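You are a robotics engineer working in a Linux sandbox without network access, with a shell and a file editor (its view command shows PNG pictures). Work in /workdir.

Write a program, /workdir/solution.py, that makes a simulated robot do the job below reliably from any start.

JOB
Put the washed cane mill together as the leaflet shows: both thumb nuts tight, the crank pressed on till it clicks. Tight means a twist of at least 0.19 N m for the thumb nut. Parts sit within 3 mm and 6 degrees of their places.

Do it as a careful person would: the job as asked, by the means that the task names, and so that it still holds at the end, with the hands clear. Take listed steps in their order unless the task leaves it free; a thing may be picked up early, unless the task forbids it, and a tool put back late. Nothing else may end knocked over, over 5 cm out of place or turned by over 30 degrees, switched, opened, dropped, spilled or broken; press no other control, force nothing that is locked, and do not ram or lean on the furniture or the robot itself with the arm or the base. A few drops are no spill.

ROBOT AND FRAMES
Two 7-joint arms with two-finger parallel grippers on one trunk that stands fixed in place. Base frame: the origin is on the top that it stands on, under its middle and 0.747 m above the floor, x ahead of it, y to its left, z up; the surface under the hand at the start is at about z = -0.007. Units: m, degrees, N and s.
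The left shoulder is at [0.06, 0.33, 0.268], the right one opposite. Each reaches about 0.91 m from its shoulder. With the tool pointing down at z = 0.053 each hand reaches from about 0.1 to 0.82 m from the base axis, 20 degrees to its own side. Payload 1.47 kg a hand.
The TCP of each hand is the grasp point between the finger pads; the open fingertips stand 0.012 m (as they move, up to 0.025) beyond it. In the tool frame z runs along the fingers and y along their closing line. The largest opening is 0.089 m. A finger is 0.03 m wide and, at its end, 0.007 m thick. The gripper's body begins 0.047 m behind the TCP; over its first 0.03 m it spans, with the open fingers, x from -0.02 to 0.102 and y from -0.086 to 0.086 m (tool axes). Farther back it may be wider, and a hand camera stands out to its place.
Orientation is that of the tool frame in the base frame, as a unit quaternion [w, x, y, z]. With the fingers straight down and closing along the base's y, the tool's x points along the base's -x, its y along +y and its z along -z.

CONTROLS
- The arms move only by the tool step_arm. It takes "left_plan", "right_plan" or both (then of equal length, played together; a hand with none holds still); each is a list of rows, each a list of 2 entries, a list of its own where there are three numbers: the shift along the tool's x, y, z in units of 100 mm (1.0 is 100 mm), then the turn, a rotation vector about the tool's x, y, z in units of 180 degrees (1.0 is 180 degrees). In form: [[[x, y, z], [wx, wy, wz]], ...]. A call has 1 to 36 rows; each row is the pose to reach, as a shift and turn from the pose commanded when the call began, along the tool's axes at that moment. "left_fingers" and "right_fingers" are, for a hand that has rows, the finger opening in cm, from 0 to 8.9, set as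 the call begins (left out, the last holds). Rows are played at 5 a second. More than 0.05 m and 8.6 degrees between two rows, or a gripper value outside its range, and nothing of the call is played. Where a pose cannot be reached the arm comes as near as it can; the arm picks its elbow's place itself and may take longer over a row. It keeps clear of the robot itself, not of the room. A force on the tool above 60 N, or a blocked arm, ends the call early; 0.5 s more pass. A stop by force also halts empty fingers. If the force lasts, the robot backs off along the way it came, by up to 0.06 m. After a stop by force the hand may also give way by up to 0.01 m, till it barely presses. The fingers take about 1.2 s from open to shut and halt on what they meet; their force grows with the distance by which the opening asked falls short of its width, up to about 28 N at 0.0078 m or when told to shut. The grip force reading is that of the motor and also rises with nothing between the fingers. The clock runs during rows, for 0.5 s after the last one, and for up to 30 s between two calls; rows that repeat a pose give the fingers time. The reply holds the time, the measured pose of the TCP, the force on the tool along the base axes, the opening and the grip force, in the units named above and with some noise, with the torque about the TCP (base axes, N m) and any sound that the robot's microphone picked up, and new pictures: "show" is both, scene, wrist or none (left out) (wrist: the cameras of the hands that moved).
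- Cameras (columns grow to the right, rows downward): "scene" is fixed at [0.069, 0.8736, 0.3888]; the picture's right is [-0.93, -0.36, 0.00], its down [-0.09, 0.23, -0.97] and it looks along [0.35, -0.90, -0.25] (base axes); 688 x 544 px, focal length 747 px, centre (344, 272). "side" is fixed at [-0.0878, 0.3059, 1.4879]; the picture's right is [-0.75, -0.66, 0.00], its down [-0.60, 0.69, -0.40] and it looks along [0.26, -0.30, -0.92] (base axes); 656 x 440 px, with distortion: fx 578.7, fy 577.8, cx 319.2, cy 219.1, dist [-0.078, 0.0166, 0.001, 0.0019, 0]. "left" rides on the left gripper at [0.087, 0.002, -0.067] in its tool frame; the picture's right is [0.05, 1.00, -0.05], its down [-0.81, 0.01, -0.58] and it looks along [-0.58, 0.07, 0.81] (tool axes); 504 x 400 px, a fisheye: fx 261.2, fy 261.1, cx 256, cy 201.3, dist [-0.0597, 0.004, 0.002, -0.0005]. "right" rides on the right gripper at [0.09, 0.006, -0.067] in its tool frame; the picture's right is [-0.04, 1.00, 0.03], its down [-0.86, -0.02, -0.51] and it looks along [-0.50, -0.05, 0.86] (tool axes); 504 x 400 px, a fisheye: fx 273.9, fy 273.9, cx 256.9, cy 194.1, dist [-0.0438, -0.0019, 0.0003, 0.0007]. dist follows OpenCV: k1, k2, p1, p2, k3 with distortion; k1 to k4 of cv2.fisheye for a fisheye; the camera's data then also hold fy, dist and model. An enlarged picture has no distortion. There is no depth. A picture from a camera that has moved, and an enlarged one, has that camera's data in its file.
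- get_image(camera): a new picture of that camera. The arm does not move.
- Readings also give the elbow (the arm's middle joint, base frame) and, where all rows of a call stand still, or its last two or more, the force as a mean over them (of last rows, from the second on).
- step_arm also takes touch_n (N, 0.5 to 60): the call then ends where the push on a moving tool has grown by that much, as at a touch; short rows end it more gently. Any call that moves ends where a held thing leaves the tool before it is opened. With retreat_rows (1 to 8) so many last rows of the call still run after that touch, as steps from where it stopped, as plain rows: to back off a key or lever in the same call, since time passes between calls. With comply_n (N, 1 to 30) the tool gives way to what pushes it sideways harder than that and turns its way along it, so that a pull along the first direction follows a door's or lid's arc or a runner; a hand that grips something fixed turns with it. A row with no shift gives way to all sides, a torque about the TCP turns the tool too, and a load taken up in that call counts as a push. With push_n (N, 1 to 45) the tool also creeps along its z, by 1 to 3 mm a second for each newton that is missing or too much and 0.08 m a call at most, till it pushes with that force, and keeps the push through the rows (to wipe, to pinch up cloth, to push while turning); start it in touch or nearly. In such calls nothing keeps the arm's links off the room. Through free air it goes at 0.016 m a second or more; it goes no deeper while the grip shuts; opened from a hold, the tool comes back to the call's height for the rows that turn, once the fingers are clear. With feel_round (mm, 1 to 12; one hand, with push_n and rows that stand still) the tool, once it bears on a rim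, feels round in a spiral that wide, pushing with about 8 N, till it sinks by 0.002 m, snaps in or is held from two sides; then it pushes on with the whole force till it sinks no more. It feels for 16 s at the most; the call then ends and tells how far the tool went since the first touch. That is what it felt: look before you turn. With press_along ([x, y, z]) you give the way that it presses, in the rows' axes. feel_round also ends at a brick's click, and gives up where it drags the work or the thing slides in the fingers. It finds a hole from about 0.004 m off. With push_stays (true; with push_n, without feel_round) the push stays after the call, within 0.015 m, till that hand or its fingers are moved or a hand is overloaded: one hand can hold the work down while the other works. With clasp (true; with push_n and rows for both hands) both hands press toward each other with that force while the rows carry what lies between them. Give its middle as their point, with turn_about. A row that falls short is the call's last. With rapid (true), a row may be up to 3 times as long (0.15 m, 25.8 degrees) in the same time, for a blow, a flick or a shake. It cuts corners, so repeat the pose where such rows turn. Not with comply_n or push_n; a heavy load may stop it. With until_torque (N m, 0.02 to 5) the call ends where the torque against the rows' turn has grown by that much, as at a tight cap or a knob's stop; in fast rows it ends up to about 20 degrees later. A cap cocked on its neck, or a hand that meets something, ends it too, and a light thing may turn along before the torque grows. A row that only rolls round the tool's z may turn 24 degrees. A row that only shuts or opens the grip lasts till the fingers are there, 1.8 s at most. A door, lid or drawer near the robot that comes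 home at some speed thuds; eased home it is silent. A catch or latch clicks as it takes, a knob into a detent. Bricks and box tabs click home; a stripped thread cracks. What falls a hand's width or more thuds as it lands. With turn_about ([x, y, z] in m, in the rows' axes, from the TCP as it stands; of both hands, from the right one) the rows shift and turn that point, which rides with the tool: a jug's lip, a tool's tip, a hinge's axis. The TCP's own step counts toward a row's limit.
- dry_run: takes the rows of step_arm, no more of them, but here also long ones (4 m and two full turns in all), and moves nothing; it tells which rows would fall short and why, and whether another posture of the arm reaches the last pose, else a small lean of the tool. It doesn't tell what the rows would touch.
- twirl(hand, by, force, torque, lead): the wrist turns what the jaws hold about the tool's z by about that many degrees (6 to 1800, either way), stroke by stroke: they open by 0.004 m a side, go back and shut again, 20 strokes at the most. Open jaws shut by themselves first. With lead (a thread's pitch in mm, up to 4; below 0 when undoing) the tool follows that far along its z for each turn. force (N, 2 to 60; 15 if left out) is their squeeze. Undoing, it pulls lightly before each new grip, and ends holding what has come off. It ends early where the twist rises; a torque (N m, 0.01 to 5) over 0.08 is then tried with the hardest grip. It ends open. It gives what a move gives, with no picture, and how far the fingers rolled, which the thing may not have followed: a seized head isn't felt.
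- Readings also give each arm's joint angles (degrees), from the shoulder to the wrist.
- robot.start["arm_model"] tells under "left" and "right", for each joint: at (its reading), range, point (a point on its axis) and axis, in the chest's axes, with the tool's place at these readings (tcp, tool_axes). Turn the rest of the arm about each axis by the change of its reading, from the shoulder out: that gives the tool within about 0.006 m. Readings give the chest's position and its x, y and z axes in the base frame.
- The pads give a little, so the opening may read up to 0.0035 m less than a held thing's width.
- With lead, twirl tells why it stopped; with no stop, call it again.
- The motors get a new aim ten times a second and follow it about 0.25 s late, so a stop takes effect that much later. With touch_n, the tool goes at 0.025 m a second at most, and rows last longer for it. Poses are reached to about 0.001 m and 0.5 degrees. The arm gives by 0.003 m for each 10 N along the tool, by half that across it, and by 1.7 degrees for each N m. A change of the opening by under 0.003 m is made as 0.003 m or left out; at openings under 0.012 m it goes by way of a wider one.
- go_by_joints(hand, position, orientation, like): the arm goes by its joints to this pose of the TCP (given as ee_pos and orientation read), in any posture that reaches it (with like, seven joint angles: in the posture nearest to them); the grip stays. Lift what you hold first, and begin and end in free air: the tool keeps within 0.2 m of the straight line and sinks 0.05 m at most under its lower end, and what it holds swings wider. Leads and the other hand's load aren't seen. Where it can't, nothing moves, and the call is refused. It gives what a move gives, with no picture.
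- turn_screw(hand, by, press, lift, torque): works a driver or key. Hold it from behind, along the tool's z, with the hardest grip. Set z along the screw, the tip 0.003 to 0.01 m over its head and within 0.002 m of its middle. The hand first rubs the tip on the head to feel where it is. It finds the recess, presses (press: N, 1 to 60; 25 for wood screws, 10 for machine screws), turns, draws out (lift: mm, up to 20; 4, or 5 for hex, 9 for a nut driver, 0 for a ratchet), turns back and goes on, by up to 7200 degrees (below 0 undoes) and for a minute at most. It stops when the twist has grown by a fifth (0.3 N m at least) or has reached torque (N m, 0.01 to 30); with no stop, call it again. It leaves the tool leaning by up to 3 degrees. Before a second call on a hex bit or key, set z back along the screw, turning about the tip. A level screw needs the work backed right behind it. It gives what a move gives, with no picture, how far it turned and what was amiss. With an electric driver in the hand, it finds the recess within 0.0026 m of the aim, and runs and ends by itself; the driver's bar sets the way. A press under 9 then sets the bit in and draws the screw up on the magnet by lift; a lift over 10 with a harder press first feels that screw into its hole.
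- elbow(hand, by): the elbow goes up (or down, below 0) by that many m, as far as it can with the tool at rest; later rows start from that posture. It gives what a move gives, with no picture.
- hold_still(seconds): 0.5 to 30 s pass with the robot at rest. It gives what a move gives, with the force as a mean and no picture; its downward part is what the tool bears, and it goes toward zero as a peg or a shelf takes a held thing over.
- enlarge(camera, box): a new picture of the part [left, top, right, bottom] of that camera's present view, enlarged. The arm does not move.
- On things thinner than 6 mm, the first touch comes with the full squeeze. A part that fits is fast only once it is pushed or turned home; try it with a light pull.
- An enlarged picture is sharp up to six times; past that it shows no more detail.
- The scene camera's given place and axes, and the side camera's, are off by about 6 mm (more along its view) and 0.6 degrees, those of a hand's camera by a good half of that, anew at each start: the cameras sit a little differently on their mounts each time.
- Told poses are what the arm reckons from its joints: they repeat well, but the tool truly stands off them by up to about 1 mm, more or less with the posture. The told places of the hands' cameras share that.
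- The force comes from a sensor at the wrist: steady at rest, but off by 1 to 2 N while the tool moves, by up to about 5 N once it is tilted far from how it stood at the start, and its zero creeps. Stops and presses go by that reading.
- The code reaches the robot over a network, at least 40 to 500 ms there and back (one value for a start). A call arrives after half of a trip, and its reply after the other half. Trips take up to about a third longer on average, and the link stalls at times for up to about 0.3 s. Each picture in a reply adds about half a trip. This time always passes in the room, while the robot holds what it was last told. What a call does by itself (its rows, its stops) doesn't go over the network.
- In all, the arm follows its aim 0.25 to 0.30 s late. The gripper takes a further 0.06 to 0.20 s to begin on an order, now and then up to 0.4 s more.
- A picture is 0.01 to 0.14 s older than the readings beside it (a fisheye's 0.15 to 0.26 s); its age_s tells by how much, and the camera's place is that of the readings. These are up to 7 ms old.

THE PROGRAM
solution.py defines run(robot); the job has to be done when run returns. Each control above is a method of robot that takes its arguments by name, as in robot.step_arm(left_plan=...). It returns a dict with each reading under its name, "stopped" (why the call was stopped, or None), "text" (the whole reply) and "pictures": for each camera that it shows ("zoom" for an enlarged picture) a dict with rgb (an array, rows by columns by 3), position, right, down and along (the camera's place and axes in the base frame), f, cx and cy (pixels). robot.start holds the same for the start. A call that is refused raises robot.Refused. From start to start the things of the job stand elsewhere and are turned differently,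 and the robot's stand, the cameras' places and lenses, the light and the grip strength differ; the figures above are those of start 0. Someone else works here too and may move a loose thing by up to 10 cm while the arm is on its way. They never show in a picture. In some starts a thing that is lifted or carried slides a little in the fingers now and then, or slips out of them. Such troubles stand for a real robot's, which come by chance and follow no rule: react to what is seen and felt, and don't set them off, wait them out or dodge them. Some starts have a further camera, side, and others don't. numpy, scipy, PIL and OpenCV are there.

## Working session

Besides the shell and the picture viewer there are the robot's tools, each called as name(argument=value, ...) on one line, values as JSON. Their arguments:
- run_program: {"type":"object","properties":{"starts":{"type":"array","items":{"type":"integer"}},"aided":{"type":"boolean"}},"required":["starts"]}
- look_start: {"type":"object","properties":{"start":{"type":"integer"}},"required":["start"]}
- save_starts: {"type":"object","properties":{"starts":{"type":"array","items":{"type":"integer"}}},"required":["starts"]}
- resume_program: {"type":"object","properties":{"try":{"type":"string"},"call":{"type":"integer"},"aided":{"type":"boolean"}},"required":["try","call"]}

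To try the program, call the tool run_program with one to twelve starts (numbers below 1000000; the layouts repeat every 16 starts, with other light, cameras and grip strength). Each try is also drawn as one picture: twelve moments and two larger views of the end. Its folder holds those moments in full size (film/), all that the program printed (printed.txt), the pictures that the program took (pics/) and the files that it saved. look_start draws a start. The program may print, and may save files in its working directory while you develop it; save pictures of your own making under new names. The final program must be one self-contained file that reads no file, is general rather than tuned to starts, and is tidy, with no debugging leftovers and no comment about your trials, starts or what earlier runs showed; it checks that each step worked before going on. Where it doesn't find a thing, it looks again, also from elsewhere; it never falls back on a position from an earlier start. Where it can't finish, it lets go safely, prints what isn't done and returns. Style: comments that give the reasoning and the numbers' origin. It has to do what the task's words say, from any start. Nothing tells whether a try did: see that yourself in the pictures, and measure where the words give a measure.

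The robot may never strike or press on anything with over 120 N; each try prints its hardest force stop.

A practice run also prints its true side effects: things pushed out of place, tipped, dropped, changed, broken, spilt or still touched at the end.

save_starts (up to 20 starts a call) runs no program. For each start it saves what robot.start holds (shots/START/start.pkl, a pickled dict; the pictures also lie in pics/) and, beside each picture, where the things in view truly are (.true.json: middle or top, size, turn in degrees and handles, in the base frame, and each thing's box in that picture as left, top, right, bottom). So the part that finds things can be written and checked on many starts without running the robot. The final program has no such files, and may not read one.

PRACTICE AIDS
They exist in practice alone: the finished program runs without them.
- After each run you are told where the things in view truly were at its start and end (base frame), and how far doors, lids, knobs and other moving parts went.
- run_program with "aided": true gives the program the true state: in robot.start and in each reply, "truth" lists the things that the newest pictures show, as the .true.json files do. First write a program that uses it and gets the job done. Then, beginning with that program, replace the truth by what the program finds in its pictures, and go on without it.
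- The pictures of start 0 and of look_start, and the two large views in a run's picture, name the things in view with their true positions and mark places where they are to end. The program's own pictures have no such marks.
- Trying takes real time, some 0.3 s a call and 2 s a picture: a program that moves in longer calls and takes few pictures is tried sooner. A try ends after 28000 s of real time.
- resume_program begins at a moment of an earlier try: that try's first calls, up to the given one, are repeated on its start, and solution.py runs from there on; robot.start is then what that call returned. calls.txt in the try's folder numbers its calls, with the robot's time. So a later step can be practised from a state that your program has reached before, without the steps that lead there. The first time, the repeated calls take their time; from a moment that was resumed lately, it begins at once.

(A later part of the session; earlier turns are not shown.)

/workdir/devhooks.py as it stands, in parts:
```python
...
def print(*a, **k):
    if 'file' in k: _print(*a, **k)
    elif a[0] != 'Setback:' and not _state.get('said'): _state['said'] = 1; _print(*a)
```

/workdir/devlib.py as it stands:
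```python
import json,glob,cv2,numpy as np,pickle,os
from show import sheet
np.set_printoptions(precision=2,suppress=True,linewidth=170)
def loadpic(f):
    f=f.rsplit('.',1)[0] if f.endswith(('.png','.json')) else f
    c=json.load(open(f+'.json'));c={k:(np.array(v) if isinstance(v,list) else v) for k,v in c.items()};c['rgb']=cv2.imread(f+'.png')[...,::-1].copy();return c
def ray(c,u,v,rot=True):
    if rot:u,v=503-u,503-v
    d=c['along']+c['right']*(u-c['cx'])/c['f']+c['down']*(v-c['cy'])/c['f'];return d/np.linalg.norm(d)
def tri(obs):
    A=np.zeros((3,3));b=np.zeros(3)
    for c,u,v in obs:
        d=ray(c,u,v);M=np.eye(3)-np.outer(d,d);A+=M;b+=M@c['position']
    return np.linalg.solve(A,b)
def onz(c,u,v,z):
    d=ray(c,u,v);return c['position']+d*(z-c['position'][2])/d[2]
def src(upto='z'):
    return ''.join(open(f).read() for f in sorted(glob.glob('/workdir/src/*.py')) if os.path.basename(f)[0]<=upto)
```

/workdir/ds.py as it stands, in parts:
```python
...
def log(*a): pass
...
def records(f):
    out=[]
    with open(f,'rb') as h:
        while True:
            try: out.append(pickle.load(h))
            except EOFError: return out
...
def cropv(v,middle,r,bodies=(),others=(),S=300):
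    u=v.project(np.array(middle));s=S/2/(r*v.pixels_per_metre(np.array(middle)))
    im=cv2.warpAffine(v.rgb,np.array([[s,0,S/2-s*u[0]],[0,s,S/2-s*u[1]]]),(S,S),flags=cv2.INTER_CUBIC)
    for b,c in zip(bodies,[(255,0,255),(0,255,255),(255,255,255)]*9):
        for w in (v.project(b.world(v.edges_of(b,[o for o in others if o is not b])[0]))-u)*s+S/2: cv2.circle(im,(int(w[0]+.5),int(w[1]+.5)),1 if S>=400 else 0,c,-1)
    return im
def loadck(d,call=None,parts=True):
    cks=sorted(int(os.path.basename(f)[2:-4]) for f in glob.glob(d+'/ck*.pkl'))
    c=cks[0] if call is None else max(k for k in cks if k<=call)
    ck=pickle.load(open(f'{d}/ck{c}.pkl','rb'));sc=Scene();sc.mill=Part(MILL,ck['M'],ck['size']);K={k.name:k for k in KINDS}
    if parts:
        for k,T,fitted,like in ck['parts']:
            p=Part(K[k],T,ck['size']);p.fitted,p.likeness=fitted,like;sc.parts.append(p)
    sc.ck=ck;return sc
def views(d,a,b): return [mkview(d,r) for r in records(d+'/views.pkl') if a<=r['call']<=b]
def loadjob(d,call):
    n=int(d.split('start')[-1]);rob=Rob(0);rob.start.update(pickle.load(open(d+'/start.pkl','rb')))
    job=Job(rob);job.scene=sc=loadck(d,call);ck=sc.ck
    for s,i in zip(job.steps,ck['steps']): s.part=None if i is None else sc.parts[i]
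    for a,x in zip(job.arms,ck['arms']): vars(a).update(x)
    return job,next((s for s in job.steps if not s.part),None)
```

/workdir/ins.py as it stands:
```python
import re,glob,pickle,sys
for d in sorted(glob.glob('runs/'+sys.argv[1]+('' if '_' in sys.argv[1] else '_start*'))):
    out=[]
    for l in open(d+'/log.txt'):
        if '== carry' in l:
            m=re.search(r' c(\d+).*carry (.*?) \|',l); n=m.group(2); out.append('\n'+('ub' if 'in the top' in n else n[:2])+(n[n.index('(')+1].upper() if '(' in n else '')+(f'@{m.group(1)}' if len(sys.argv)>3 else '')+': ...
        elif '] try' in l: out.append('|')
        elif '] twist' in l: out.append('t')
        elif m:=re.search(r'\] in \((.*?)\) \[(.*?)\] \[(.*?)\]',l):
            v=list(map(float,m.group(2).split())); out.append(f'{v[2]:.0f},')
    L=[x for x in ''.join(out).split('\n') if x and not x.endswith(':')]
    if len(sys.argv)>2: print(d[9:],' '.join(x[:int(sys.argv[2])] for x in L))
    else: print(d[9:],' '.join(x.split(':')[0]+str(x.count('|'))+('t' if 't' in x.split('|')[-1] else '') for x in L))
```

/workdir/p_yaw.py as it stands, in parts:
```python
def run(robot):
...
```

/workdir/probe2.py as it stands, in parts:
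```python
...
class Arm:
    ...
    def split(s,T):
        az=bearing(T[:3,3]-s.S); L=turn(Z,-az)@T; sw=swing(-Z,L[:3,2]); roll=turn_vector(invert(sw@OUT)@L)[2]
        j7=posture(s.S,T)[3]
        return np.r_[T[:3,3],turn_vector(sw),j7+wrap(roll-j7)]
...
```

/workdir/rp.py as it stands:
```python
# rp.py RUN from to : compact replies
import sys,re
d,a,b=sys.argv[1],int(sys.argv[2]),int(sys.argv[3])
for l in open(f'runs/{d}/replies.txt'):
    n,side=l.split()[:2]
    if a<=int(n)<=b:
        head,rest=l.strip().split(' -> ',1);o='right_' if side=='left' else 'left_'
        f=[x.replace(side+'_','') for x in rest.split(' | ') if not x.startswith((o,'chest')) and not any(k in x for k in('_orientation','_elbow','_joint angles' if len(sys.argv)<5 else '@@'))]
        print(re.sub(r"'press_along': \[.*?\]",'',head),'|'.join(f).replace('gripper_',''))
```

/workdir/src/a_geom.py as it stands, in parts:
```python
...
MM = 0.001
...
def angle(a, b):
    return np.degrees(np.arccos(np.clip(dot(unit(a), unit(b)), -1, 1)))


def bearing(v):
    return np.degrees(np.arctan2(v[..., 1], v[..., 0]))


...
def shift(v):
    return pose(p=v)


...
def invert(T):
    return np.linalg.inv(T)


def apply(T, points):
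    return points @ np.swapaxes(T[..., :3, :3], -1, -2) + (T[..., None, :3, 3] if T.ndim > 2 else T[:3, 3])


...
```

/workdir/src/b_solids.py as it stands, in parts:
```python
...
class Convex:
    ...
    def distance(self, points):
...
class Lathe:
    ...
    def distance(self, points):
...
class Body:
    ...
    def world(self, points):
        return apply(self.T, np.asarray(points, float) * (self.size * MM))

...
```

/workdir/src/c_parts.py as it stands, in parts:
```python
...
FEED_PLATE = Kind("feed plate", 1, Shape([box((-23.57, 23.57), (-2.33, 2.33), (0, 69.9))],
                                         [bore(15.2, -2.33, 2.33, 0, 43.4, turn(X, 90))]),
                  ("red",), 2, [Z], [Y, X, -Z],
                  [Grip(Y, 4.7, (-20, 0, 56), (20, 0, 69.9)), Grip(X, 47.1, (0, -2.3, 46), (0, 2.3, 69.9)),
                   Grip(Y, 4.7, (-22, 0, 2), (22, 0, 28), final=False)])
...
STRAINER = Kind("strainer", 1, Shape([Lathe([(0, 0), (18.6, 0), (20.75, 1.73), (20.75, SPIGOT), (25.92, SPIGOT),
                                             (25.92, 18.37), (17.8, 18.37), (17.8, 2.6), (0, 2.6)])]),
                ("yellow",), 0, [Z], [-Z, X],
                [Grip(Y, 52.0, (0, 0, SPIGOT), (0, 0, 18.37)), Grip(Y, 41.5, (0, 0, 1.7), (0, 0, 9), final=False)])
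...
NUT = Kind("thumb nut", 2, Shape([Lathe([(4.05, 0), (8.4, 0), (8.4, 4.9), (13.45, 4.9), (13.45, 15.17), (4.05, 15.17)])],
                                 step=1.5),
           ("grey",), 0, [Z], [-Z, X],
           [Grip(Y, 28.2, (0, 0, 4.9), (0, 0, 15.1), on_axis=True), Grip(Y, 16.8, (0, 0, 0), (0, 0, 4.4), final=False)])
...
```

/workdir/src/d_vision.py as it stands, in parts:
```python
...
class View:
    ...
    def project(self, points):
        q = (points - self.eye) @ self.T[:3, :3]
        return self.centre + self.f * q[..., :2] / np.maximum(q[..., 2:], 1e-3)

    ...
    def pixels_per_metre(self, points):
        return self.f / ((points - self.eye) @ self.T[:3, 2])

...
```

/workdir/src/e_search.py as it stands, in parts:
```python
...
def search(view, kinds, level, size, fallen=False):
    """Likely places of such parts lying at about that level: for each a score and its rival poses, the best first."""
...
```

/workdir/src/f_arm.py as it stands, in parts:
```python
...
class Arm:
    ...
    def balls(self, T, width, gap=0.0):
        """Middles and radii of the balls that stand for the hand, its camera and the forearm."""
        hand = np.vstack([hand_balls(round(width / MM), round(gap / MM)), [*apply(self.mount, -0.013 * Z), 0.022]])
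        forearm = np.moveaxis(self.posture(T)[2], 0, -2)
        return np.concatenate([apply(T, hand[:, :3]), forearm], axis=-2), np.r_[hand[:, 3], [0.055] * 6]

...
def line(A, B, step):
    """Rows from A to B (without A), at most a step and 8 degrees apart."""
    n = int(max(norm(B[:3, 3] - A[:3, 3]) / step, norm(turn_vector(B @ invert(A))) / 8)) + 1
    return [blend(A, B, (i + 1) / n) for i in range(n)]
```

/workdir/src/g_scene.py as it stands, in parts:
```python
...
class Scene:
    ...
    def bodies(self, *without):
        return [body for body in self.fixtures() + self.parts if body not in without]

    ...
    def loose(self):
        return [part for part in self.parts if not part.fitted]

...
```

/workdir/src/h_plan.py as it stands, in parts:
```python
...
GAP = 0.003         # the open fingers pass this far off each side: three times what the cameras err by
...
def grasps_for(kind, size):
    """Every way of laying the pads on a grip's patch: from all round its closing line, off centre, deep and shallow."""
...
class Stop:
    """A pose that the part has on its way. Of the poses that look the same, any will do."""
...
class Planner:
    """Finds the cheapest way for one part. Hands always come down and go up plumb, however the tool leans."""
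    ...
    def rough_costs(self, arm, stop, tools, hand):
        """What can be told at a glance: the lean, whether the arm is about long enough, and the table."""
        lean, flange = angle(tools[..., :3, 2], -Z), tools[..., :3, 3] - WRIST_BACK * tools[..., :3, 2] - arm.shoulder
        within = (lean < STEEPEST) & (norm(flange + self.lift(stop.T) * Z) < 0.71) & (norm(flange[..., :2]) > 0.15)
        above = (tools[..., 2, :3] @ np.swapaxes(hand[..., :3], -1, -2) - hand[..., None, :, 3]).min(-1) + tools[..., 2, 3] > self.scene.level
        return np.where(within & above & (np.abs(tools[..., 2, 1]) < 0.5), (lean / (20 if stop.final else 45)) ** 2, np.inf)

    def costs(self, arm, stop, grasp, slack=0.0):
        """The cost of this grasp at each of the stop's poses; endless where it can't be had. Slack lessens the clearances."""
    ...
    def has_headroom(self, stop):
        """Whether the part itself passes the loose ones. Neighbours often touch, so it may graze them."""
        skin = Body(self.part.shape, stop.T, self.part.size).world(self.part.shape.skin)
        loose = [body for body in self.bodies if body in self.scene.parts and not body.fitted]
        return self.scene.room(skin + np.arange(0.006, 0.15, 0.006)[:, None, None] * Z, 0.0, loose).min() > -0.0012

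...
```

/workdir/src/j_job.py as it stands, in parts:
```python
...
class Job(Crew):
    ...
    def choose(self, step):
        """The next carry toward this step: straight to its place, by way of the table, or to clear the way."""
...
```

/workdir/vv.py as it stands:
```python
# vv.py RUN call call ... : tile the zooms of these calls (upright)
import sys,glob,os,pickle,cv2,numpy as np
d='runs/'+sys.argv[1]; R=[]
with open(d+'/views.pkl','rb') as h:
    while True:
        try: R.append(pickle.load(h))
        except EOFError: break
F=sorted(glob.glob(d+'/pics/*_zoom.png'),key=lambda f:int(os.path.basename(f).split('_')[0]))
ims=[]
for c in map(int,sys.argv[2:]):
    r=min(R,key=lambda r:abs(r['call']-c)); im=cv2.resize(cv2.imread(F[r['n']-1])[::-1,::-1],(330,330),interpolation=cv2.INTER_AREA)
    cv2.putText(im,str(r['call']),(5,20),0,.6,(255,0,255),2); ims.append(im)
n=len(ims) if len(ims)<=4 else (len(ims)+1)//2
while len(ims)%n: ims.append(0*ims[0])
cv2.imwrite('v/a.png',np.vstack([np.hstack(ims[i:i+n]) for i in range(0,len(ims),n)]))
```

View /workdir/v/a.png

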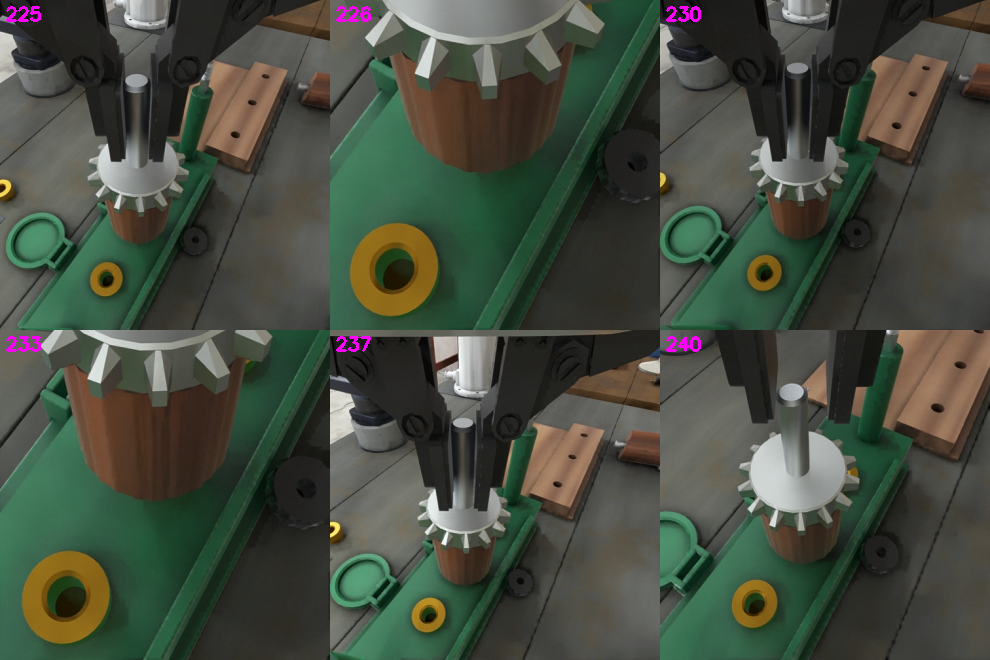

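```bash
cd /workdir && export OPENBLAS_NUM_THREADS=1 && cat > t1.py <<'EOF'
from ds import *
d='runs/026_start27'; job,step=loadjob(d,207); sc=job.scene
ims=[]
for c,p in ((226,(54,0,50)),(226,(-54,0,50)),(221,(0,0,50)),(205,(0,0,50))):
    v=min(views(d,c-3,c+3),key=lambda v:abs(v.r['call']-c))
    if c==226 and not (0<v.project(sc.mill.world(p))[1]<200): continue
    ims.append(cropv(v,sc.mill.world(p),0.022,S=300)[::-1,::-1])
a=[views(d,c,c)[0] for c in (225,230,232)]
m=apply(a[0].r['T'],(0,0,0.06))
row=[cropv(v,apply(v.r['T'],np.array((0,0,0.055))),0.045,S=300)[::-1,::-1] for v in a]
cv2.imwrite('v/a.png',np.vstack([np.hstack(ims[:3]),np.hstack(row)])[...,::-1])
EOF
python3 t1.py
```

```text
(no output)
```

View /workdir/v/a.png

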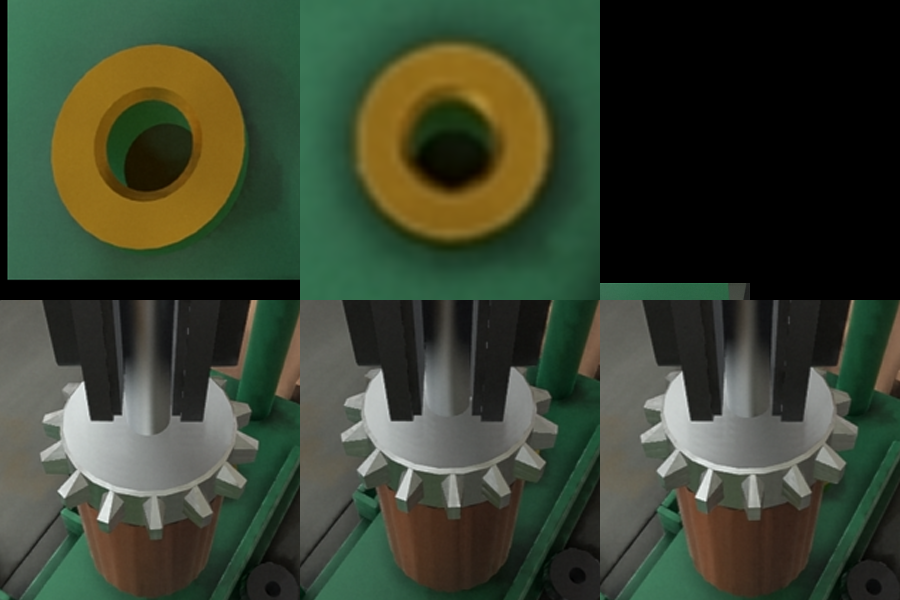

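```bash
cd /workdir; python3 ins.py 026_start27 200 1 | tr ' ' '\n' | grep shR; grep -vE "\] (home|review|calib|mill|via|host|try|in )" runs/026_start27/log.txt | awk '/c361 /{n++} n>=1' | awk '/hold/{h++; if(h>4 && h%5) next} {print}' | head -40 | cut -c1-185
```

```text
shR@380:|14,14,|14,14,|13,13,|13,13,|14,14,|14,14,|14,14,|14,14,|12,12,|16,16,|14,14,
shR@487:|13,13,|14,14,|10,9,|15,8,8,|14,14,|9,9,|13,8,8,|15,15,|8,7,|16,16,|5,4,4,
[634s c361 cpu49] closed 11.6 for 11.81 [ 1.4 -1.4  0.4]
[639s c363 cpu51] hold 0.22 235 [-36.21  -0.03   5.45] [ -0.9  -42.57  -8.93]
[647s c366 cpu53] hold 0.24 273 [-7.98  0.98  3.38] [  2.12 -11.75   6.55]
[655s c370 cpu55] hold 0.46 233 [-38.09   0.17   5.63] [ -0.93 -45.04  -7.52]
[655s c370 cpu55] TROUBLE the short-axle roller can't be put there as it is held
[664s c374 cpu56] hold 0.78 242 [3.24 0.63 0.91] [0.02 1.6  0.15]
[670s c376 cpu56] hold 0.83 246 [-0.96  0.31  0.67] [-0.06 -0.05 -0.02]
[674s c378 cpu56] down [-0.19  0.08 -0.86] [-0.5  0.1 -2.3]
[679s c380 cpu56] == carry short-axle roller in its bush (right) | short-axle roller [ 540.01 -199.78   57.04] right cost 4.5 w 11.3 lean 0.23 0.08 final
[683s c384 cpu56] locate short-axle roller 0.74 333 [-0.22 -0.31 -0.79] tilt 0.12 z -1.66
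[688s c386 cpu56] locate short-axle roller 0.78 360 [-0.27 -0.22  0.39] tilt 0.17 z -1.27
[694s c389 cpu56] closed 11.9 for 11.81 [-0.2  0.6 -0.2]
[720s c407 cpu57] hold 0.85 255 [-0.07  0.02  0.02] [-0.01 -0.01 -0.01]
[745s c426 cpu57] hold 0.83 260 [ 0.57  0.13 -0.14] [ 0.01 -0.02  0.09]
[765s c442 cpu58] hold 0.84 260 [-0.18  0.43  0.28] [-0.   -0.02 -0.01]
[791s c462 cpu58] hold 0.8 256 [ 0.17 -0.09 -0.14] [ 0.17  0.07 -0.04]
[810s c477 cpu59] TROUBLE the short-axle roller won't go in
[818s c481 cpu59] hold 0.85 258 [-0.07  0.12 -0.24] [-0.16 -0.49  0.08]
[829s c485 cpu59] down [ 0.26 -0.02 -0.65] [-0.4 -0.2 -2.3]
[833s c487 cpu59] == carry short-axle roller in its bush (right) | short-axle roller [ 540.11 -200.14   57.26] right cost 4.5 w 11.3 lean 0.19 0.08 final
[838s c491 cpu59] locate short-axle roller 0.75 339 [ 0.22 -0.17 -1.39] tilt 0.16 z -2.05
[842s c493 cpu59] locate short-axle roller 0.79 362 [-0.51  0.02  0.87] tilt 0.22 z -1.19
[849s c496 cpu59] closed 11.9 for 11.81 [-0.1  0.1 -0.2]
[872s c512 cpu60] hold 0.79 257 [ 0.34  0.27 -0.07] [0.21 0.63 0.04]
[893s c528 cpu61] hold 0.81 254 [0.12 0.15 0.1 ] [-0.06  0.26  0.08]
[921s c548 cpu61] hold 0.84 256 [ 0.28  0.01 -0.1 ] [0.17 0.19 0.38]
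[944s c565 cpu62] hold 0.86 244 [-0.07 -0.1  -0.2 ] [ 0.02 -0.05  0.03]
[973s c585 cpu62] hold 0.81 232 [-0.11  0.2  -0.09] [-0.23 -0.13  0.15]
[977s c588 cpu62] sits short-axle roller 0.19 324 [1.33 0.47 5.37] 11.26
[992s c595 cpu63] sits short-axle roller 0.17 801 [ 1.73 -0.24  5.37] 12.57
[992s c595 cpu63] TROUBLE the short-axle roller fell out
[1097s c687 cpu65] REFUSED go_by_joints was refused: it found no way there; nothing moved right [ 0.2  -0.72  0.38] [-70.   -10.61  -0.   103.64   0.    86.97  -0.  ]
[1266s c807 cpu123] TROUBLE no short-axle roller is to be seen
[1536s c993 cpu176] TROUBLE no short-axle roller is to be seen
[1805s c1179 cpu229] TROUBLE no short-axle roller is to be seen
[2076s c1365 cpu286] TROUBLE no short-axle roller is to be seen
[2347s c1551 cpu340] TROUBLE no short-axle roller is to be seen
[2381s c1552 cpu340] END
```

```bash
cd /workdir && for s in 0 9; do echo == $s; grep -vE "\] (review|calib|mill|via)" runs/026_start$s/log.txt | awk '/== carry crank.*final/{n++} n>=1' | grep -B7 -A3 -m1 "TROUBLE the arm" | cut -c1-150; done
```

```text
== 0
[1283s c703 cpu77] in (0, 0) [ 0.39 -0.54  0.91] [-0.83  0.55 -3.96]
[1283s c704 cpu77] hold 0.93 104 [ 1.76 -0.04 -2.28] [ 0.31  1.57 -0.35]
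[1286s c706 cpu77] home [0.07 0.43 0.01] [ 0.21  0.   -0.04]
[1296s c710 cpu77] press 15 1.79 
[1298s c711 cpu77] press 25 1.59 
[1300s c712 cpu77] press 35 0.59 heard: snap
[1301s c713 cpu77] home [  0.15   0.82 -14.99] [ 0.16  0.   -0.03]
[1301s c713 cpu77] TROUBLE the arm fell short of its aim
[1302s c714 cpu77] home [  0.15   0.42 -14.74] [ 0.16  0.   -0.03]
[1302s c714 cpu77] TROUBLE the arm fell short of its aim
[1302s c714 cpu77] == carry crank clicked onto the long axle | crank [ 321.97 -191.17  190.47] right cost 4.65 w 24.5 lean 1.29 0.02 final
== 9
[1640s c822 cpu92] in (0, 0) [ 0.3  -0.75  0.15] [ 2.32 -1.54 -3.53]
[1640s c823 cpu92] hold 0.77 265 [0.12 0.52 0.7 ] [ 0.55 -0.36  0.25]
[1644s c825 cpu92] home [-0.34  0.21  0.25] [0.21 0.14 0.21]
[1654s c829 cpu92] press 15 6.36 
[1657s c830 cpu92] press 25 6.06 
[1659s c831 cpu92] press 35 4.76 heard: snap
[1661s c832 cpu92] home [-0.46 -3.94 -7.41] [-0.07  0.02  0.18]
[1661s c832 cpu92] TROUBLE the arm fell short of its aim
[1662s c833 cpu92] home [-0.46 -4.34 -7.07] [-0.07  0.02  0.18]
[1662s c833 cpu92] TROUBLE the arm fell short of its aim
[1662s c833 cpu92] == carry crank clicked onto the long axle | crank [330.3   65.12 188.4 ] right cost 4.65 w 24.5 lean 0.79 0.03 final
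```

```bash
cd /workdir; for s in 6 13 10 12; do python3 ins.py 026_start$s 120 1 | tr ' ' '\n' | grep -E "^(fe|ch)"; done; grep -vE "\] (home|review|calib|mill|via|try|in )" runs/026_start12/log.txt | awk '/== carry feed/{n++} n>=1' | awk '/hold|host/{h++; if(h>7 && h%9) next} {print}' | head -34 | cut -c1-175
```

```text
fe@314:|15,15,|15,15,|15,-3,
ch@446:|14,14,|14,14,|14,14,|14,14,|14,14,|14,14,|14,14,|13,2,
fe@355:|17,17,|15,15,|-0,
ch@459:|14,14,|14,14,|14,14,|14,14,|14,14,|14,14,|14,14,|1,
fe@1997:|17,|3,
ch@2122:|13,2,
fe@736:|17,|16,16,|15,15,|15,15,|15,15,|15,15,|15,15,|15,15,|15,15,|15,15,|15,15,
fe@842:|17,17,|16,16,|15,15,|15,15,|15,15,|15,15,|15,15,|15,15,|14,14,|15,15,|15,15,
[1022s c736 cpu109] == carry feed plate in the wide slot | feed plate [ 381.41 -356.76   39.98] right cost 5.67 w 47.1 lean 0.12 0.03 final
[1028s c743 cpu109] locate feed plate 0.51 108 [ 0.16  0.14 -0.3 ] tilt 0.52 z 5.28
[1033s c745 cpu109] locate feed plate 0.98 189 [-0.21  0.33 -0.95] tilt 0.19 z 4.53
[1039s c748 cpu109] closed 48.0 for 47.92 [0.1 0.1 0.5]
[1043s c750 cpu109] hold 0.85 182 [0.16 0.03 0.34] [ 0.18  0.29 -0.05]
[1048s c753 cpu109] hold 0.99 184 [-0.01  0.25  0.15] [-0.04 -0.08 -0.21]
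[1054s c757 cpu109] hold 0.94 72 [-0.2  -0.35  0.16] [0.28 0.15 0.06]
[1054s c758 cpu109] host 0.88 29 [-0.25  0.08 -0.11]
[1057s c761 cpu109] hold 1.0 59 [-0.18  0.14  0.54] [-0.07  0.26 -0.07]
[1059s c763 cpu110] hold 1.0 61 [-0.03 -0.16  0.08] [-0.1   0.07  0.06]
[1059s c764 cpu110] host 0.89 28 [-0.05  0.    0.  ]
[1065s c770 cpu110] hold 1.0 58 [-0.04 -0.35  0.11] [ 0.02 -0.   -0.13]
[1086s c791 cpu110] hold 1.0 58 [-0.1   0.12  0.06] [0.07 0.06 0.1 ]
[1107s c812 cpu110] hold 1.0 55 [-0.34  0.24 -0.03] [-0.02 -0.34  0.  ]
[1128s c832 cpu111] TROUBLE the feed plate won't go in
[1136s c836 cpu111] hold 0.95 186 [ 2.09 -0.04  0.56] [ 0.31 -1.11  0.36]
[1145s c840 cpu111] down [ 0.01  0.91 -1.06] [0.9 0.1 0.7]
[1150s c842 cpu114] == carry feed plate in the wide slot | feed plate [160.03  80.72  33.11] right cost 5.73 w 47.1 lean 0.31 0.03 final
[1155s c846 cpu114] locate feed plate 0.97 130 [-0.2   0.02  0.31] tilt 0.06 z -0.78
[1160s c848 cpu114] locate feed plate 0.98 212 [ 0.28  0.17 -0.7 ] tilt 0.03 z -1.46
[1165s c851 cpu114] closed 48.0 for 47.92 [ 0.7 -0.1  0.4]
[1191s c872 cpu114] hold 1.0 54 [-0.43 -0.08  0.34] [-0.13  0.3  -0.04]
[1212s c893 cpu114] hold 1.0 51 [ 0.01 -0.11 -0.41] [0.02 0.14 0.01]
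[1233s c914 cpu115] hold 1.0 50 [ 0.76 -0.19 -0.02] [-0.1   0.32 -0.24]
[1254s c935 cpu115] hold 0.98 53 [ 0.1  -0.04 -0.03] [-0.03  0.12  0.08]
[1255s c936 cpu115] TROUBLE the feed plate won't go in
[1271s c944 cpu115] down [ 0.05  0.7  -1.  ] [ 0.7 -0.2  0.5]
[1276s c946 cpu118] == carry feed plate in the wide slot | feed plate [160.09  80.75  33.18] right cost 5.73 w 47.1 lean 0.1 0.03 final
[1282s c950 cpu118] locate feed plate 0.99 129 [-0.3  -0.07  0.19] tilt 0.18 z -0.89
[1286s c952 cpu118] locate feed plate 0.97 212 [ 0.3  -0.02 -0.19] tilt 0.03 z -1.01
[1291s c955 cpu118] closed 48.0 for 47.92 [ 0.5 -0.3  0.3]
[1296s c958 cpu118] TROUBLE the feed plate slipped out of the fingers
[1318s c972 cpu118] found feed plate 0.86 [211.33  86.64   2.02] tilt 90.34
[1340s c985 cpu119] locate feed plate 0.88 756 [ 0.25  0.28 -0.51] tilt 90.11 z 0.42
```

```bash
cd /workdir && export OPENBLAS_NUM_THREADS=1 && cat > t1.py <<'EOF'
from ds import *
import re
np.set_printoptions(precision=1,suppress=True,linewidth=200)
for d in sorted(glob.glob('runs/02[0126]_start*')):
    if not glob.glob(d+'/ck*'): continue
    R={r['call']:r for r in records(d+'/views.pkl')}
    sc=loadck(d); cur=None; rows=[]
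    for l in open(d+'/log.txt'):
        if '== carry' in l:
            cur=dict(name=re.search(r'carry (.*?) \|',l).group(1),w=re.search(r' w (\S+)',l).group(1),h=[],call=None,tries=[]); rows.append(cur)
        elif '] host' in l and cur['call'] is None: cur['call']=int(re.search(r' c(\d+)',l).group(1)); cur['host']=l.split('host')[1].strip()
        elif '] try' in l: cur['tries'].append(l.split('try')[1].strip())
        elif m:=re.search(r'\] in \((.*?)\) \[(.*?)\]',l): cur['h'].append(float(m.group(2).split()[2])); cur['last']=m.group(1)
    for r in rows:
        if r['name'][:2] in('fe','ch') and r['call'] and r['h']:
            v=R[r['call']]; M=invert(sc.mill.T)@v['T']
            print(d[5:8],d[14:],r['name'][:2],r['call'],v['side'][0],r['w'],'head %.0f'%bearing(M[:3,0]),'z',M[:3,2].round(1),'h %.0f'%min(r['h']),r['tries'][-1] if r['tries'] else r['last'],'host',r['host'])
EOF
python3 t1.py | sort -k3,3; python3 vv.py 026_start12 753 757 758 764; cp v/a.png v/b.png; python3 - <<'EOF'
import subprocess,cv2,numpy as np,re
L=[l for l in open('/workdir/runs/026_start6/log.txt')]
i=[k for k,l in enumerate(L) if '== carry chute' in l and 'final' in l][-1]
c=[re.search(r' c(\d+)',l).group(1) for l in L[i:] if '] hold' in l or '] host' in l][1:5]
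subprocess.run(['python3','vv.py','026_start6',*c],cwd='/workdir')
cv2.imwrite('/workdir/v/a.png',np.vstack([cv2.imread('/workdir/v/b.png')[:,:990],cv2.imread('/workdir/v/a.png')[:,:990]]))
EOF
```

```text
022 0 ch 750 l 26.4 head -90 z [ 0.  0. -1.] h 1 -0.5, 0.7 host 0.49 130 [ 0.05  0.1  -0.23]
022 4 ch 501 r 26.4 head -90 z [-0.  0. -1.] h -0 0, 0 host 0.46 107 [ 0.23 -0.01  0.13]
022 7 ch 409 r 26.4 head -90 z [ 0.  0. -1.] h 1 0, 0 host 0.56 147 [ 0.37  0.06 -0.15]
026 0 ch 431 l 26.4 head -90 z [ 0.  0. -1.] h 4 (0.2, 0) host 0.5 132 [-0.14  0.13 -0.15]
026 10 ch 2141 r 26.4 head -90 z [-0.  0. -1.] h 2 (0.2, 0) host 0.6 150 [0.48 0.27 0.  ]
026 13 ch 480 r 26.4 head -89 z [-0. -0. -1.] h 1 (2, 0) host 0.64 171 [ 1.15 -0.13  0.22]
026 14 ch 1944 r 26.4 head -90 z [ 0.  0. -1.] h 1 (0.2, 0) host 0.5 122 [ 0.28 -0.63 -0.17]
026 5 ch 426 r 26.4 head -90 z [ 0.  0. -1.] h 2 (0.2, 0) host 0.51 130 [ 0.45 -0.12  0.19]
026 6 ch 466 r 26.4 head -91 z [ 0.  0. -1.] h 2 (2, 0) host 0.57 143 [ 0.98 -0.74  0.44]
026 9 ch 484 r 26.4 head -90 z [-0.   0.5 -0.9] h 0 (0.2, 0) host 0.53 191 [ 0.41  0.19 -0.28]
022 0 fe 561 r 47.1 head 90 z [-0. -0. -1.] h -0 0, 0 host 0.0 0 [-0.  0.  0.]
022 4 fe 347 l 47.1 head 90 z [ 0. -0. -1.] h -1 0, 0 host 0.86 21 [ 0.87 -0.47  0.39]
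022 7 fe 318 r 47.1 head 90 z [-0. -0. -1.] h -2 -1, 0 host 0.81 39 [ 0.28 -0.02 -0.02]
026 0 fe 322 r 47.1 head 90 z [-0. -0. -1.] h 0 (0.2, 0) host 0.0 0 [0. 0. 0.]
026 10 fe 2020 r 47.1 head 90 z [ 0. -0. -1.] h 3 (1.1, 0) host 1.0 15 [ 0.04  0.01 -0.  ]
026 12 fe 758 r 47.1 head 90 z [ 0. -0. -1.] h 15 (0.2, -1.4) host 0.88 29 [-0.25  0.08 -0.11]
026 12 fe 861 r 47.1 head 90 z [-0.  0. -1.] h 14 (0.2, -1.4) host 0.85 30 [-0.28  0.07 -0.09]
026 13 fe 377 r 47.1 head 90 z [-0. -0. -1.] h -0 (-0.7, 0) host 1.0 46 [ 0.5  -0.07 -0.09]
026 14 fe 1861 r 47.1 head 90 z [-0. -0. -1.] h 0 (0.2, 0) host 0.0 0 [-0.  0.  0.]
026 15 fe 391 r 47.1 head 90 z [ 0. -0. -1.] h 1 (0.2, 0) host 0.95 19 [ 0.86 -0.   -0.01]
026 5 fe 342 r 47.1 head 90 z [ 0. -0. -1.] h 0 (0.2, 0) host 0.0 0 [ 0. -0.  0.]
026 6 fe 335 r 47.1 head 90 z [-0.  0. -1.] h -3 (-0.7, 0) host 0.8 39 [ 0.85 -0.24  0.08]
026 9 fe 406 r 47.1 head 90 z [ 0. -0. -1.] h -0 (0.2, 0) host 0.96 31 [-0.16  0.02  0.  ]
```

View /workdir/v/a.png

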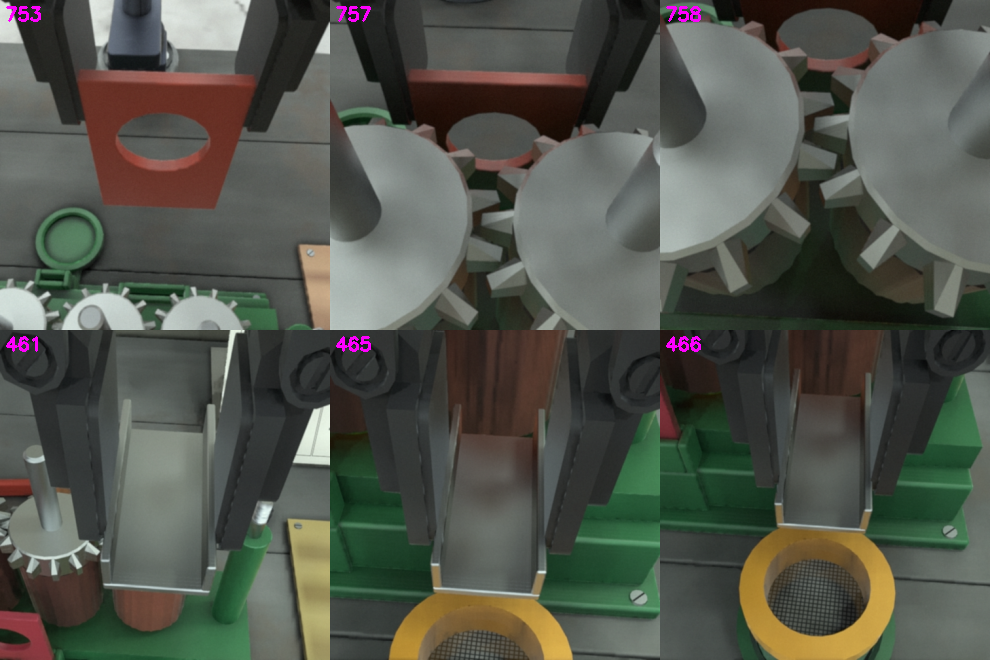

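```bash
cd /workdir && export OPENBLAS_NUM_THREADS=1 && grep -vE "\] (home|review|calib|mill|via)" runs/026_start15/log.txt | awk '/== carry strainer/{n++} n>=1' | head -7 | cut -c1-170; grep -vE "\] (home|review|calib|mill|via)" runs/026_start13/log.txt | grep -E "found thumb|TROUBLE|locate thumb" | uniq | head -14 | cut -c1-170; cat > t1.py <<'EOF'
from ds import *
import re
np.set_printoptions(precision=1,suppress=True,linewidth=200)
ims=[]
for d,K in (('runs/026_start12',FEED_PLATE),('runs/026_start13',NUT),('runs/026_start15',STRAINER)):
    job,step=loadjob(d,99999); sc=job.scene
    p=[p for p in sc.loose() if p.kind is K][0]
    print(d[14:],apply(invert(sc.mill.T),p.middle)/MM/sc.mill.size,'tilt',angle(p.T[:3,2],Z),(p.bottom-sc.level)/MM,p.likeness, sc.mill.T[:3,3])
    V=[v for v in views(d,sc.ck['calls']-12,99999) if v.pixels_per_metre(p.middle)>1500 and np.all(np.abs(v.project(p.middle)-252)<100)]
    ims.append(np.vstack([cropv(v,p.middle,p.radius*1.7,[p],S=300)[::-1,::-1] for v in V[-2:]]))
cv2.imwrite('v/a.png',np.hstack(ims)[...,::-1])
EOF
python3 t1.py
```

```text
[546s c424 cpu79] == carry strainer on the cup | strainer [ 468.96 -350.93    2.98] right cost 9.39 w 52.0 lean 30.0 30.03 final
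[553s c429 cpu80] locate strainer 0.94 209 [0.94 0.16 0.3 ] tilt 0.09 z 0.59
[558s c431 cpu80] locate strainer 0.96 235 [ 0.38  0.26 -0.31] tilt 0.01 z 0.31
[560s c433 cpu80] touch at pick [ 1.03  0.38 16.56]
[560s c433 cpu80] TROUBLE the fingers met something on the way to the strainer
[564s c434 cpu81] == carry strainer on the cup | strainer [ 470.28 -350.52    2.97] right cost 9.39 w 52.0 lean 30.0 30.03 final
[569s c439 cpu81] locate strainer 0.97 209 [-0.38 -0.13  0.21] tilt 0.09 z 0.49
[151s c126 cpu87] found thumb nut 0.64 [229.08  -3.67   3.72] tilt 0.0
[212s c162 cpu124] found thumb nut 0.62 [353.76 -73.27   7.51] tilt 10.7
[849s c547 cpu144] TROUBLE the top plate slipped out of the fingers
[1030s c647 cpu152] TROUBLE the bush isn't where it was seen
[1060s c668 cpu158] TROUBLE the bush isn't where it was seen
[1129s c705 cpu177] TROUBLE the bush isn't where it was seen
[1162s c726 cpu183] TROUBLE the bush isn't where it was seen
[1393s c889 cpu206] locate thumb nut 0.72 113 [ 0.98 -0.56 -0.13] tilt 1.13 z -3.34
[1399s c891 cpu206] locate thumb nut 0.67 87 [-0.44 -1.1   0.8 ] tilt 0.47 z -2.44
[1595s c925 cpu206] locate thumb nut 0.72 345 [ 0.41 -1.14 -0.15] tilt 24.63 z -0.34
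[1595s c925 cpu212] TROUBLE the fingers can't get at the thumb nut
[1630s c939 cpu212] locate thumb nut 0.74 344 [-0.15 -0.03 -0.11] tilt 24.75 z -0.46
[1630s c939 cpu217] TROUBLE the fingers can't get at the thumb nut
[1666s c953 cpu218] locate thumb nut 0.76 345 [ 0.07 -0.02 -0.17] tilt 24.8 z -0.63
12 [ -86.  -119.4    2.8] tilt 90.13991264801473 0.3570521360726274 0.8652662369127689 [ 0.3 -0.  -0. ]
13 [170.    5.5   9.9] tilt 24.660705315036942 -0.631696877807513 0.7597719676622904 [ 0.4  0.1 -0. ]
15 [137.  142.5   9.3] tilt 0.0 0.2421460407835861 0.9485248056887899 [ 0.3 -0.2 -0. ]
```

View /workdir/v/a.png

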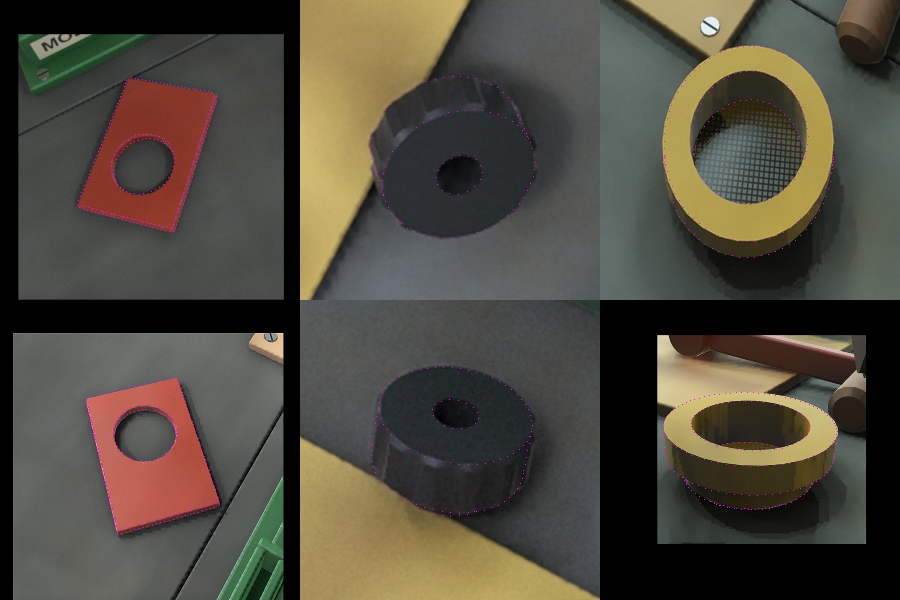

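```bash
cd /workdir && export OPENBLAS_NUM_THREADS=1 && sed -n '/^class Scene/,/def showing/p' src/g_scene.py | head -75; cat > t1.py <<'EOF'
from ds import *
np.set_printoptions(precision=1,suppress=True,linewidth=200)
job,step=loadjob('runs/026_start15',434); sc=job.scene
c=job.choose(step); T=shift(0.0165*Z)@c.tool
M=invert(sc.mill.T)@T; print('tool in mill',M[:3,:3].T.round(2).tolist(),M[:3,3]/MM)
m,r=c.arm.balls(T,c.grasp.width,GAP)
for i,b in enumerate(sc.bodies()):
    g=b.distance(m,within=0.2)-r
    if g.min()<0.02: print(i,getattr(getattr(b,'kind',0),'name',''),round(g.min()/MM,1),apply(invert(T),m[g.argmin()])/MM,apply(invert(sc.mill.T),m[g.argmin()])/MM)
for d in ('runs/026_start12','runs/026_start13'):
    job,step=loadjob(d,99999); sc=job.scene
    p=[p for p in sc.loose() if p.kind is step.kind][0]; pl=Planner(job,p); st=Stop(p.T,pl.turns); G=grasps_for(p.kind,p.size)
    for slack in (0,0.001):
      print(d,len(G),pl.has_headroom(st),[(a.side,sum(np.isfinite(pl.rough_costs(a,st,st.poses@g.T,g.hand-(0,0,0,slack)).min()) for g in G),sum(np.isfinite(pl.costs(a,st,g,slack).min()) for g in G)) for a in job.arms])
EOF
python3 t1.py
```

```text
class Scene:
    def __init__(self):
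        self.mill, self.parts = None, []
        self.lost = []      # where parts were last seen that have not been looked for since
        self.doubts = []    # finds that came to nothing

    @property
    def level(self):
        return self.mill.T[2, 3] if self.mill else 0.0

    @property
    def ceiling(self):
        """The height that clears the studs (0.16 m) and whatever has been fitted so far by 25 mm."""
        return max([self.level + 0.165] + [part.world(part.shape.corners)[:, 2].max() for part in self.parts if part.fitted]) + 0.025

    def fixtures(self):
        fixed = [Body(shape, np.eye(4)) for shape in STANDS]
        if mill := self.mill:
            fixed += [Body(shape, mill.T @ shift(np.multiply(middle, MM)), mill.size) for middle, shape in BOARDS]
            fixed += [mill, *(Body(shape, mill.T) for shape in FURNITURE)]
        return fixed

    def bodies(self, *without):
        return [body for body in self.fixtures() + self.parts if body not in without]

    def room(self, middles, radii, bodies, enough=0.01):
        """The narrowest gap between each set of balls and the table or the bodies, counted up to `enough`."""
        points, reach = middles.reshape(-1, 3), np.broadcast_to(radii, middles.shape[:-1]).ravel()
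        gaps = np.minimum(points[:, 2] - self.level - reach, enough)
        low, high = (points.T - reach - enough), (points.T + reach + enough)
        for body in bodies:
            corners = body.world(body.shape.corners)
            near = np.flatnonzero(low[2] < corners[:, 2].max())
            for i in (1, 0):
                near = near[(low[i, near] < corners[:, i].max()) & (high[i, near] > corners[:, i].min())]
            if len(near):
                gaps[near] = np.minimum(gaps[near], body.distance(points[near]) - reach[near])
        return gaps.reshape(middles.shape[:-1]).min(-1)

    def lay_down(self, part, eye):
        """One picture hardly tells how far off a small part is: slide it along the line of sight till it rests."""
        ray = (eye - part.middle) / (eye - part.middle)[2]
        hull = part.world(part.shape.skin)
        lifts = self.level - hull[:, 2].min() + np.arange(0, 0.055, 0.0015)
        sunk = -self.room(hull + lifts[:, None, None] * ray, 0.0, self.fixtures(), enough=0)
        # Brushing a wall is no reason to lift it onto the wall.
        best = np.argmin(sunk + lifts / 4)
        part.T = shift(lifts[best] * ray) @ part.T
        return sunk[best] < 0.005

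    def short_of(self, kind):
        return kind.count - sum(part.kind is kind for part in self.parts)

    def loose(self):
        return [part for part in self.parts if not part.fitted]

    def forget(self, part):
        self.parts.remove(part)
        self.lost.append(np.r_[part.middle[:2], self.level])
        self.doubts.append(part)

    def on_table(self, point, border=0):
        x, y, _ = self.mill.local(point)
        return TABLE_X[0] + border < x < TABLE_X[1] - border and TABLE_Y[0] + border < y < TABLE_Y[1] - border

    def showing(self, part, views, share=0.5):
tool in mill [[-0.44, 0.75, -0.5], [0.86, 0.5, -0.0], [0.25, -0.43, -0.87]] [139.  151.9  51. ]
6  18.8 [  48.    0. -114.] [ 89.3 237.1 125.7]
8 strainer 6.4 [14.7 33.  20.8] [166.3 170.6  25.6]
runs/026_start12 1995 True [('left', np.int64(10), np.int64(5)), ('right', np.int64(10), np.int64(10))]
runs/026_start12 1995 True [('left', np.int64(14), np.int64(6)), ('right', np.int64(14), np.int64(14))]
runs/026_start13 307 True [('left', np.int64(96), np.int64(12)), ('right', np.int64(96), np.int64(15))]
runs/026_start13 307 True [('left', np.int64(110), np.int64(17)), ('right', np.int64(110), np.int64(22))]
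```

```bash
cd /workdir && ls runs/026_start15/film/ | tr '\n' ' '; ls shots/15/pics/*.png; python3 rp.py 026_start15 432 433 x | cut -c1-420; python3 - <<'EOF'
import cv2,glob,numpy as np
F=sorted(glob.glob('/workdir/runs/026_start15/film/*.png'))
ims=[cv2.imread(f) for f in F[-2:]]
cv2.imwrite('/workdir/v/a.png',np.hstack([cv2.resize(i,(int(i.shape[1]*400/i.shape[0]),400)) for i in ims]))
EOF
```

```text
00_0s.png 01_24s.png 02_50s.png 03_85s.png 04_112s.png 05_174s.png 06_220s.png 07_276s.png 08_346s.png 09_461s.png 10_573s.png 11_704s.png shots/15/pics/000_left.png
shots/15/pics/000_right.png
shots/15/pics/000_scene.png
shots/15/pics/000_side.png
432 right step_arm {} t: 559.0|ee_pos: [0.4748, -0.3476, 0.0475]|ft_force: [-1.9, 0.2, 3.6]|torque: [0.22, -0.48, 0.14]|width: 0.0595|force: 0.2|joint angles: [4.2, 25.3, -0.2, 114.6, -13.5, 67.1, -17.9]|right joints allow a turn about the tool's z of: [240.0, -190.0]
433 right step_arm {'touch_n': 6} t: 560.1|ee_pos: [0.4757, -0.3476, 0.0444]|ft_force: [-1.4, -0.3, 2.6]|torque: [0.18, -0.35, 0.05]|width: 0.0595|force: 0.0|joint angles: [4.0, 25.1, -0.2, 115.4, -13.5, 65.5, -18.0]|right joints allow a turn about the tool's z of: [240.0, -190.0]|stopped in row 3 (right hand): the force on the tool changed by as much as was asked; the commanded pose now lies on the row's line, as fa
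```

View /workdir/v/a.png

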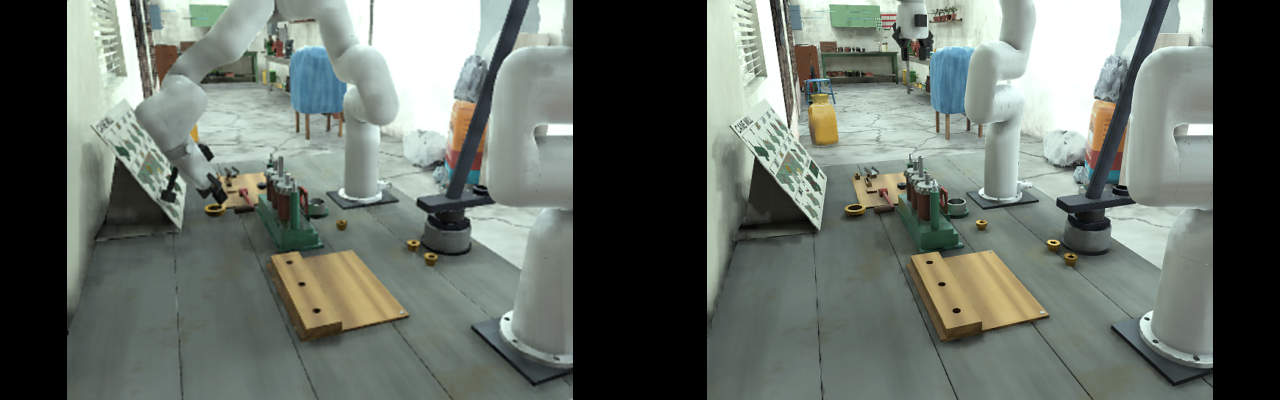

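```bash
cd /workdir && export OPENBLAS_NUM_THREADS=1 && cat > t1.py <<'EOF'
from ds import *
ims=[]
for s in (15,0,13):
    d=f'runs/026_start{s}'; sc=loadck(d); M=sc.mill.T
    P=apply(M,np.array([(119,202,0),(119,351,266),(119,370,0),(551,202,0)])*MM)
    V=sorted(views(d,30,130),key=lambda v:np.abs(v.project(apply(M,np.array((110,230,40))*MM))-252).max())[:2]
    col=[]
    for v in V:
        im=v.rgb.copy(); U=v.project(P).astype(int)
        for k in (1,2,3): cv2.line(im,tuple(map(int,U[0])),tuple(map(int,U[k])),(255,0,255),1)
        col.append(cv2.resize(im,(300,300),interpolation=cv2.INTER_AREA)[::-1,::-1])
    ims.append(np.vstack(col))
cv2.imwrite('v/a.png',np.hstack(ims)[...,::-1])
EOF
python3 t1.py
```

```text
(no output)
```

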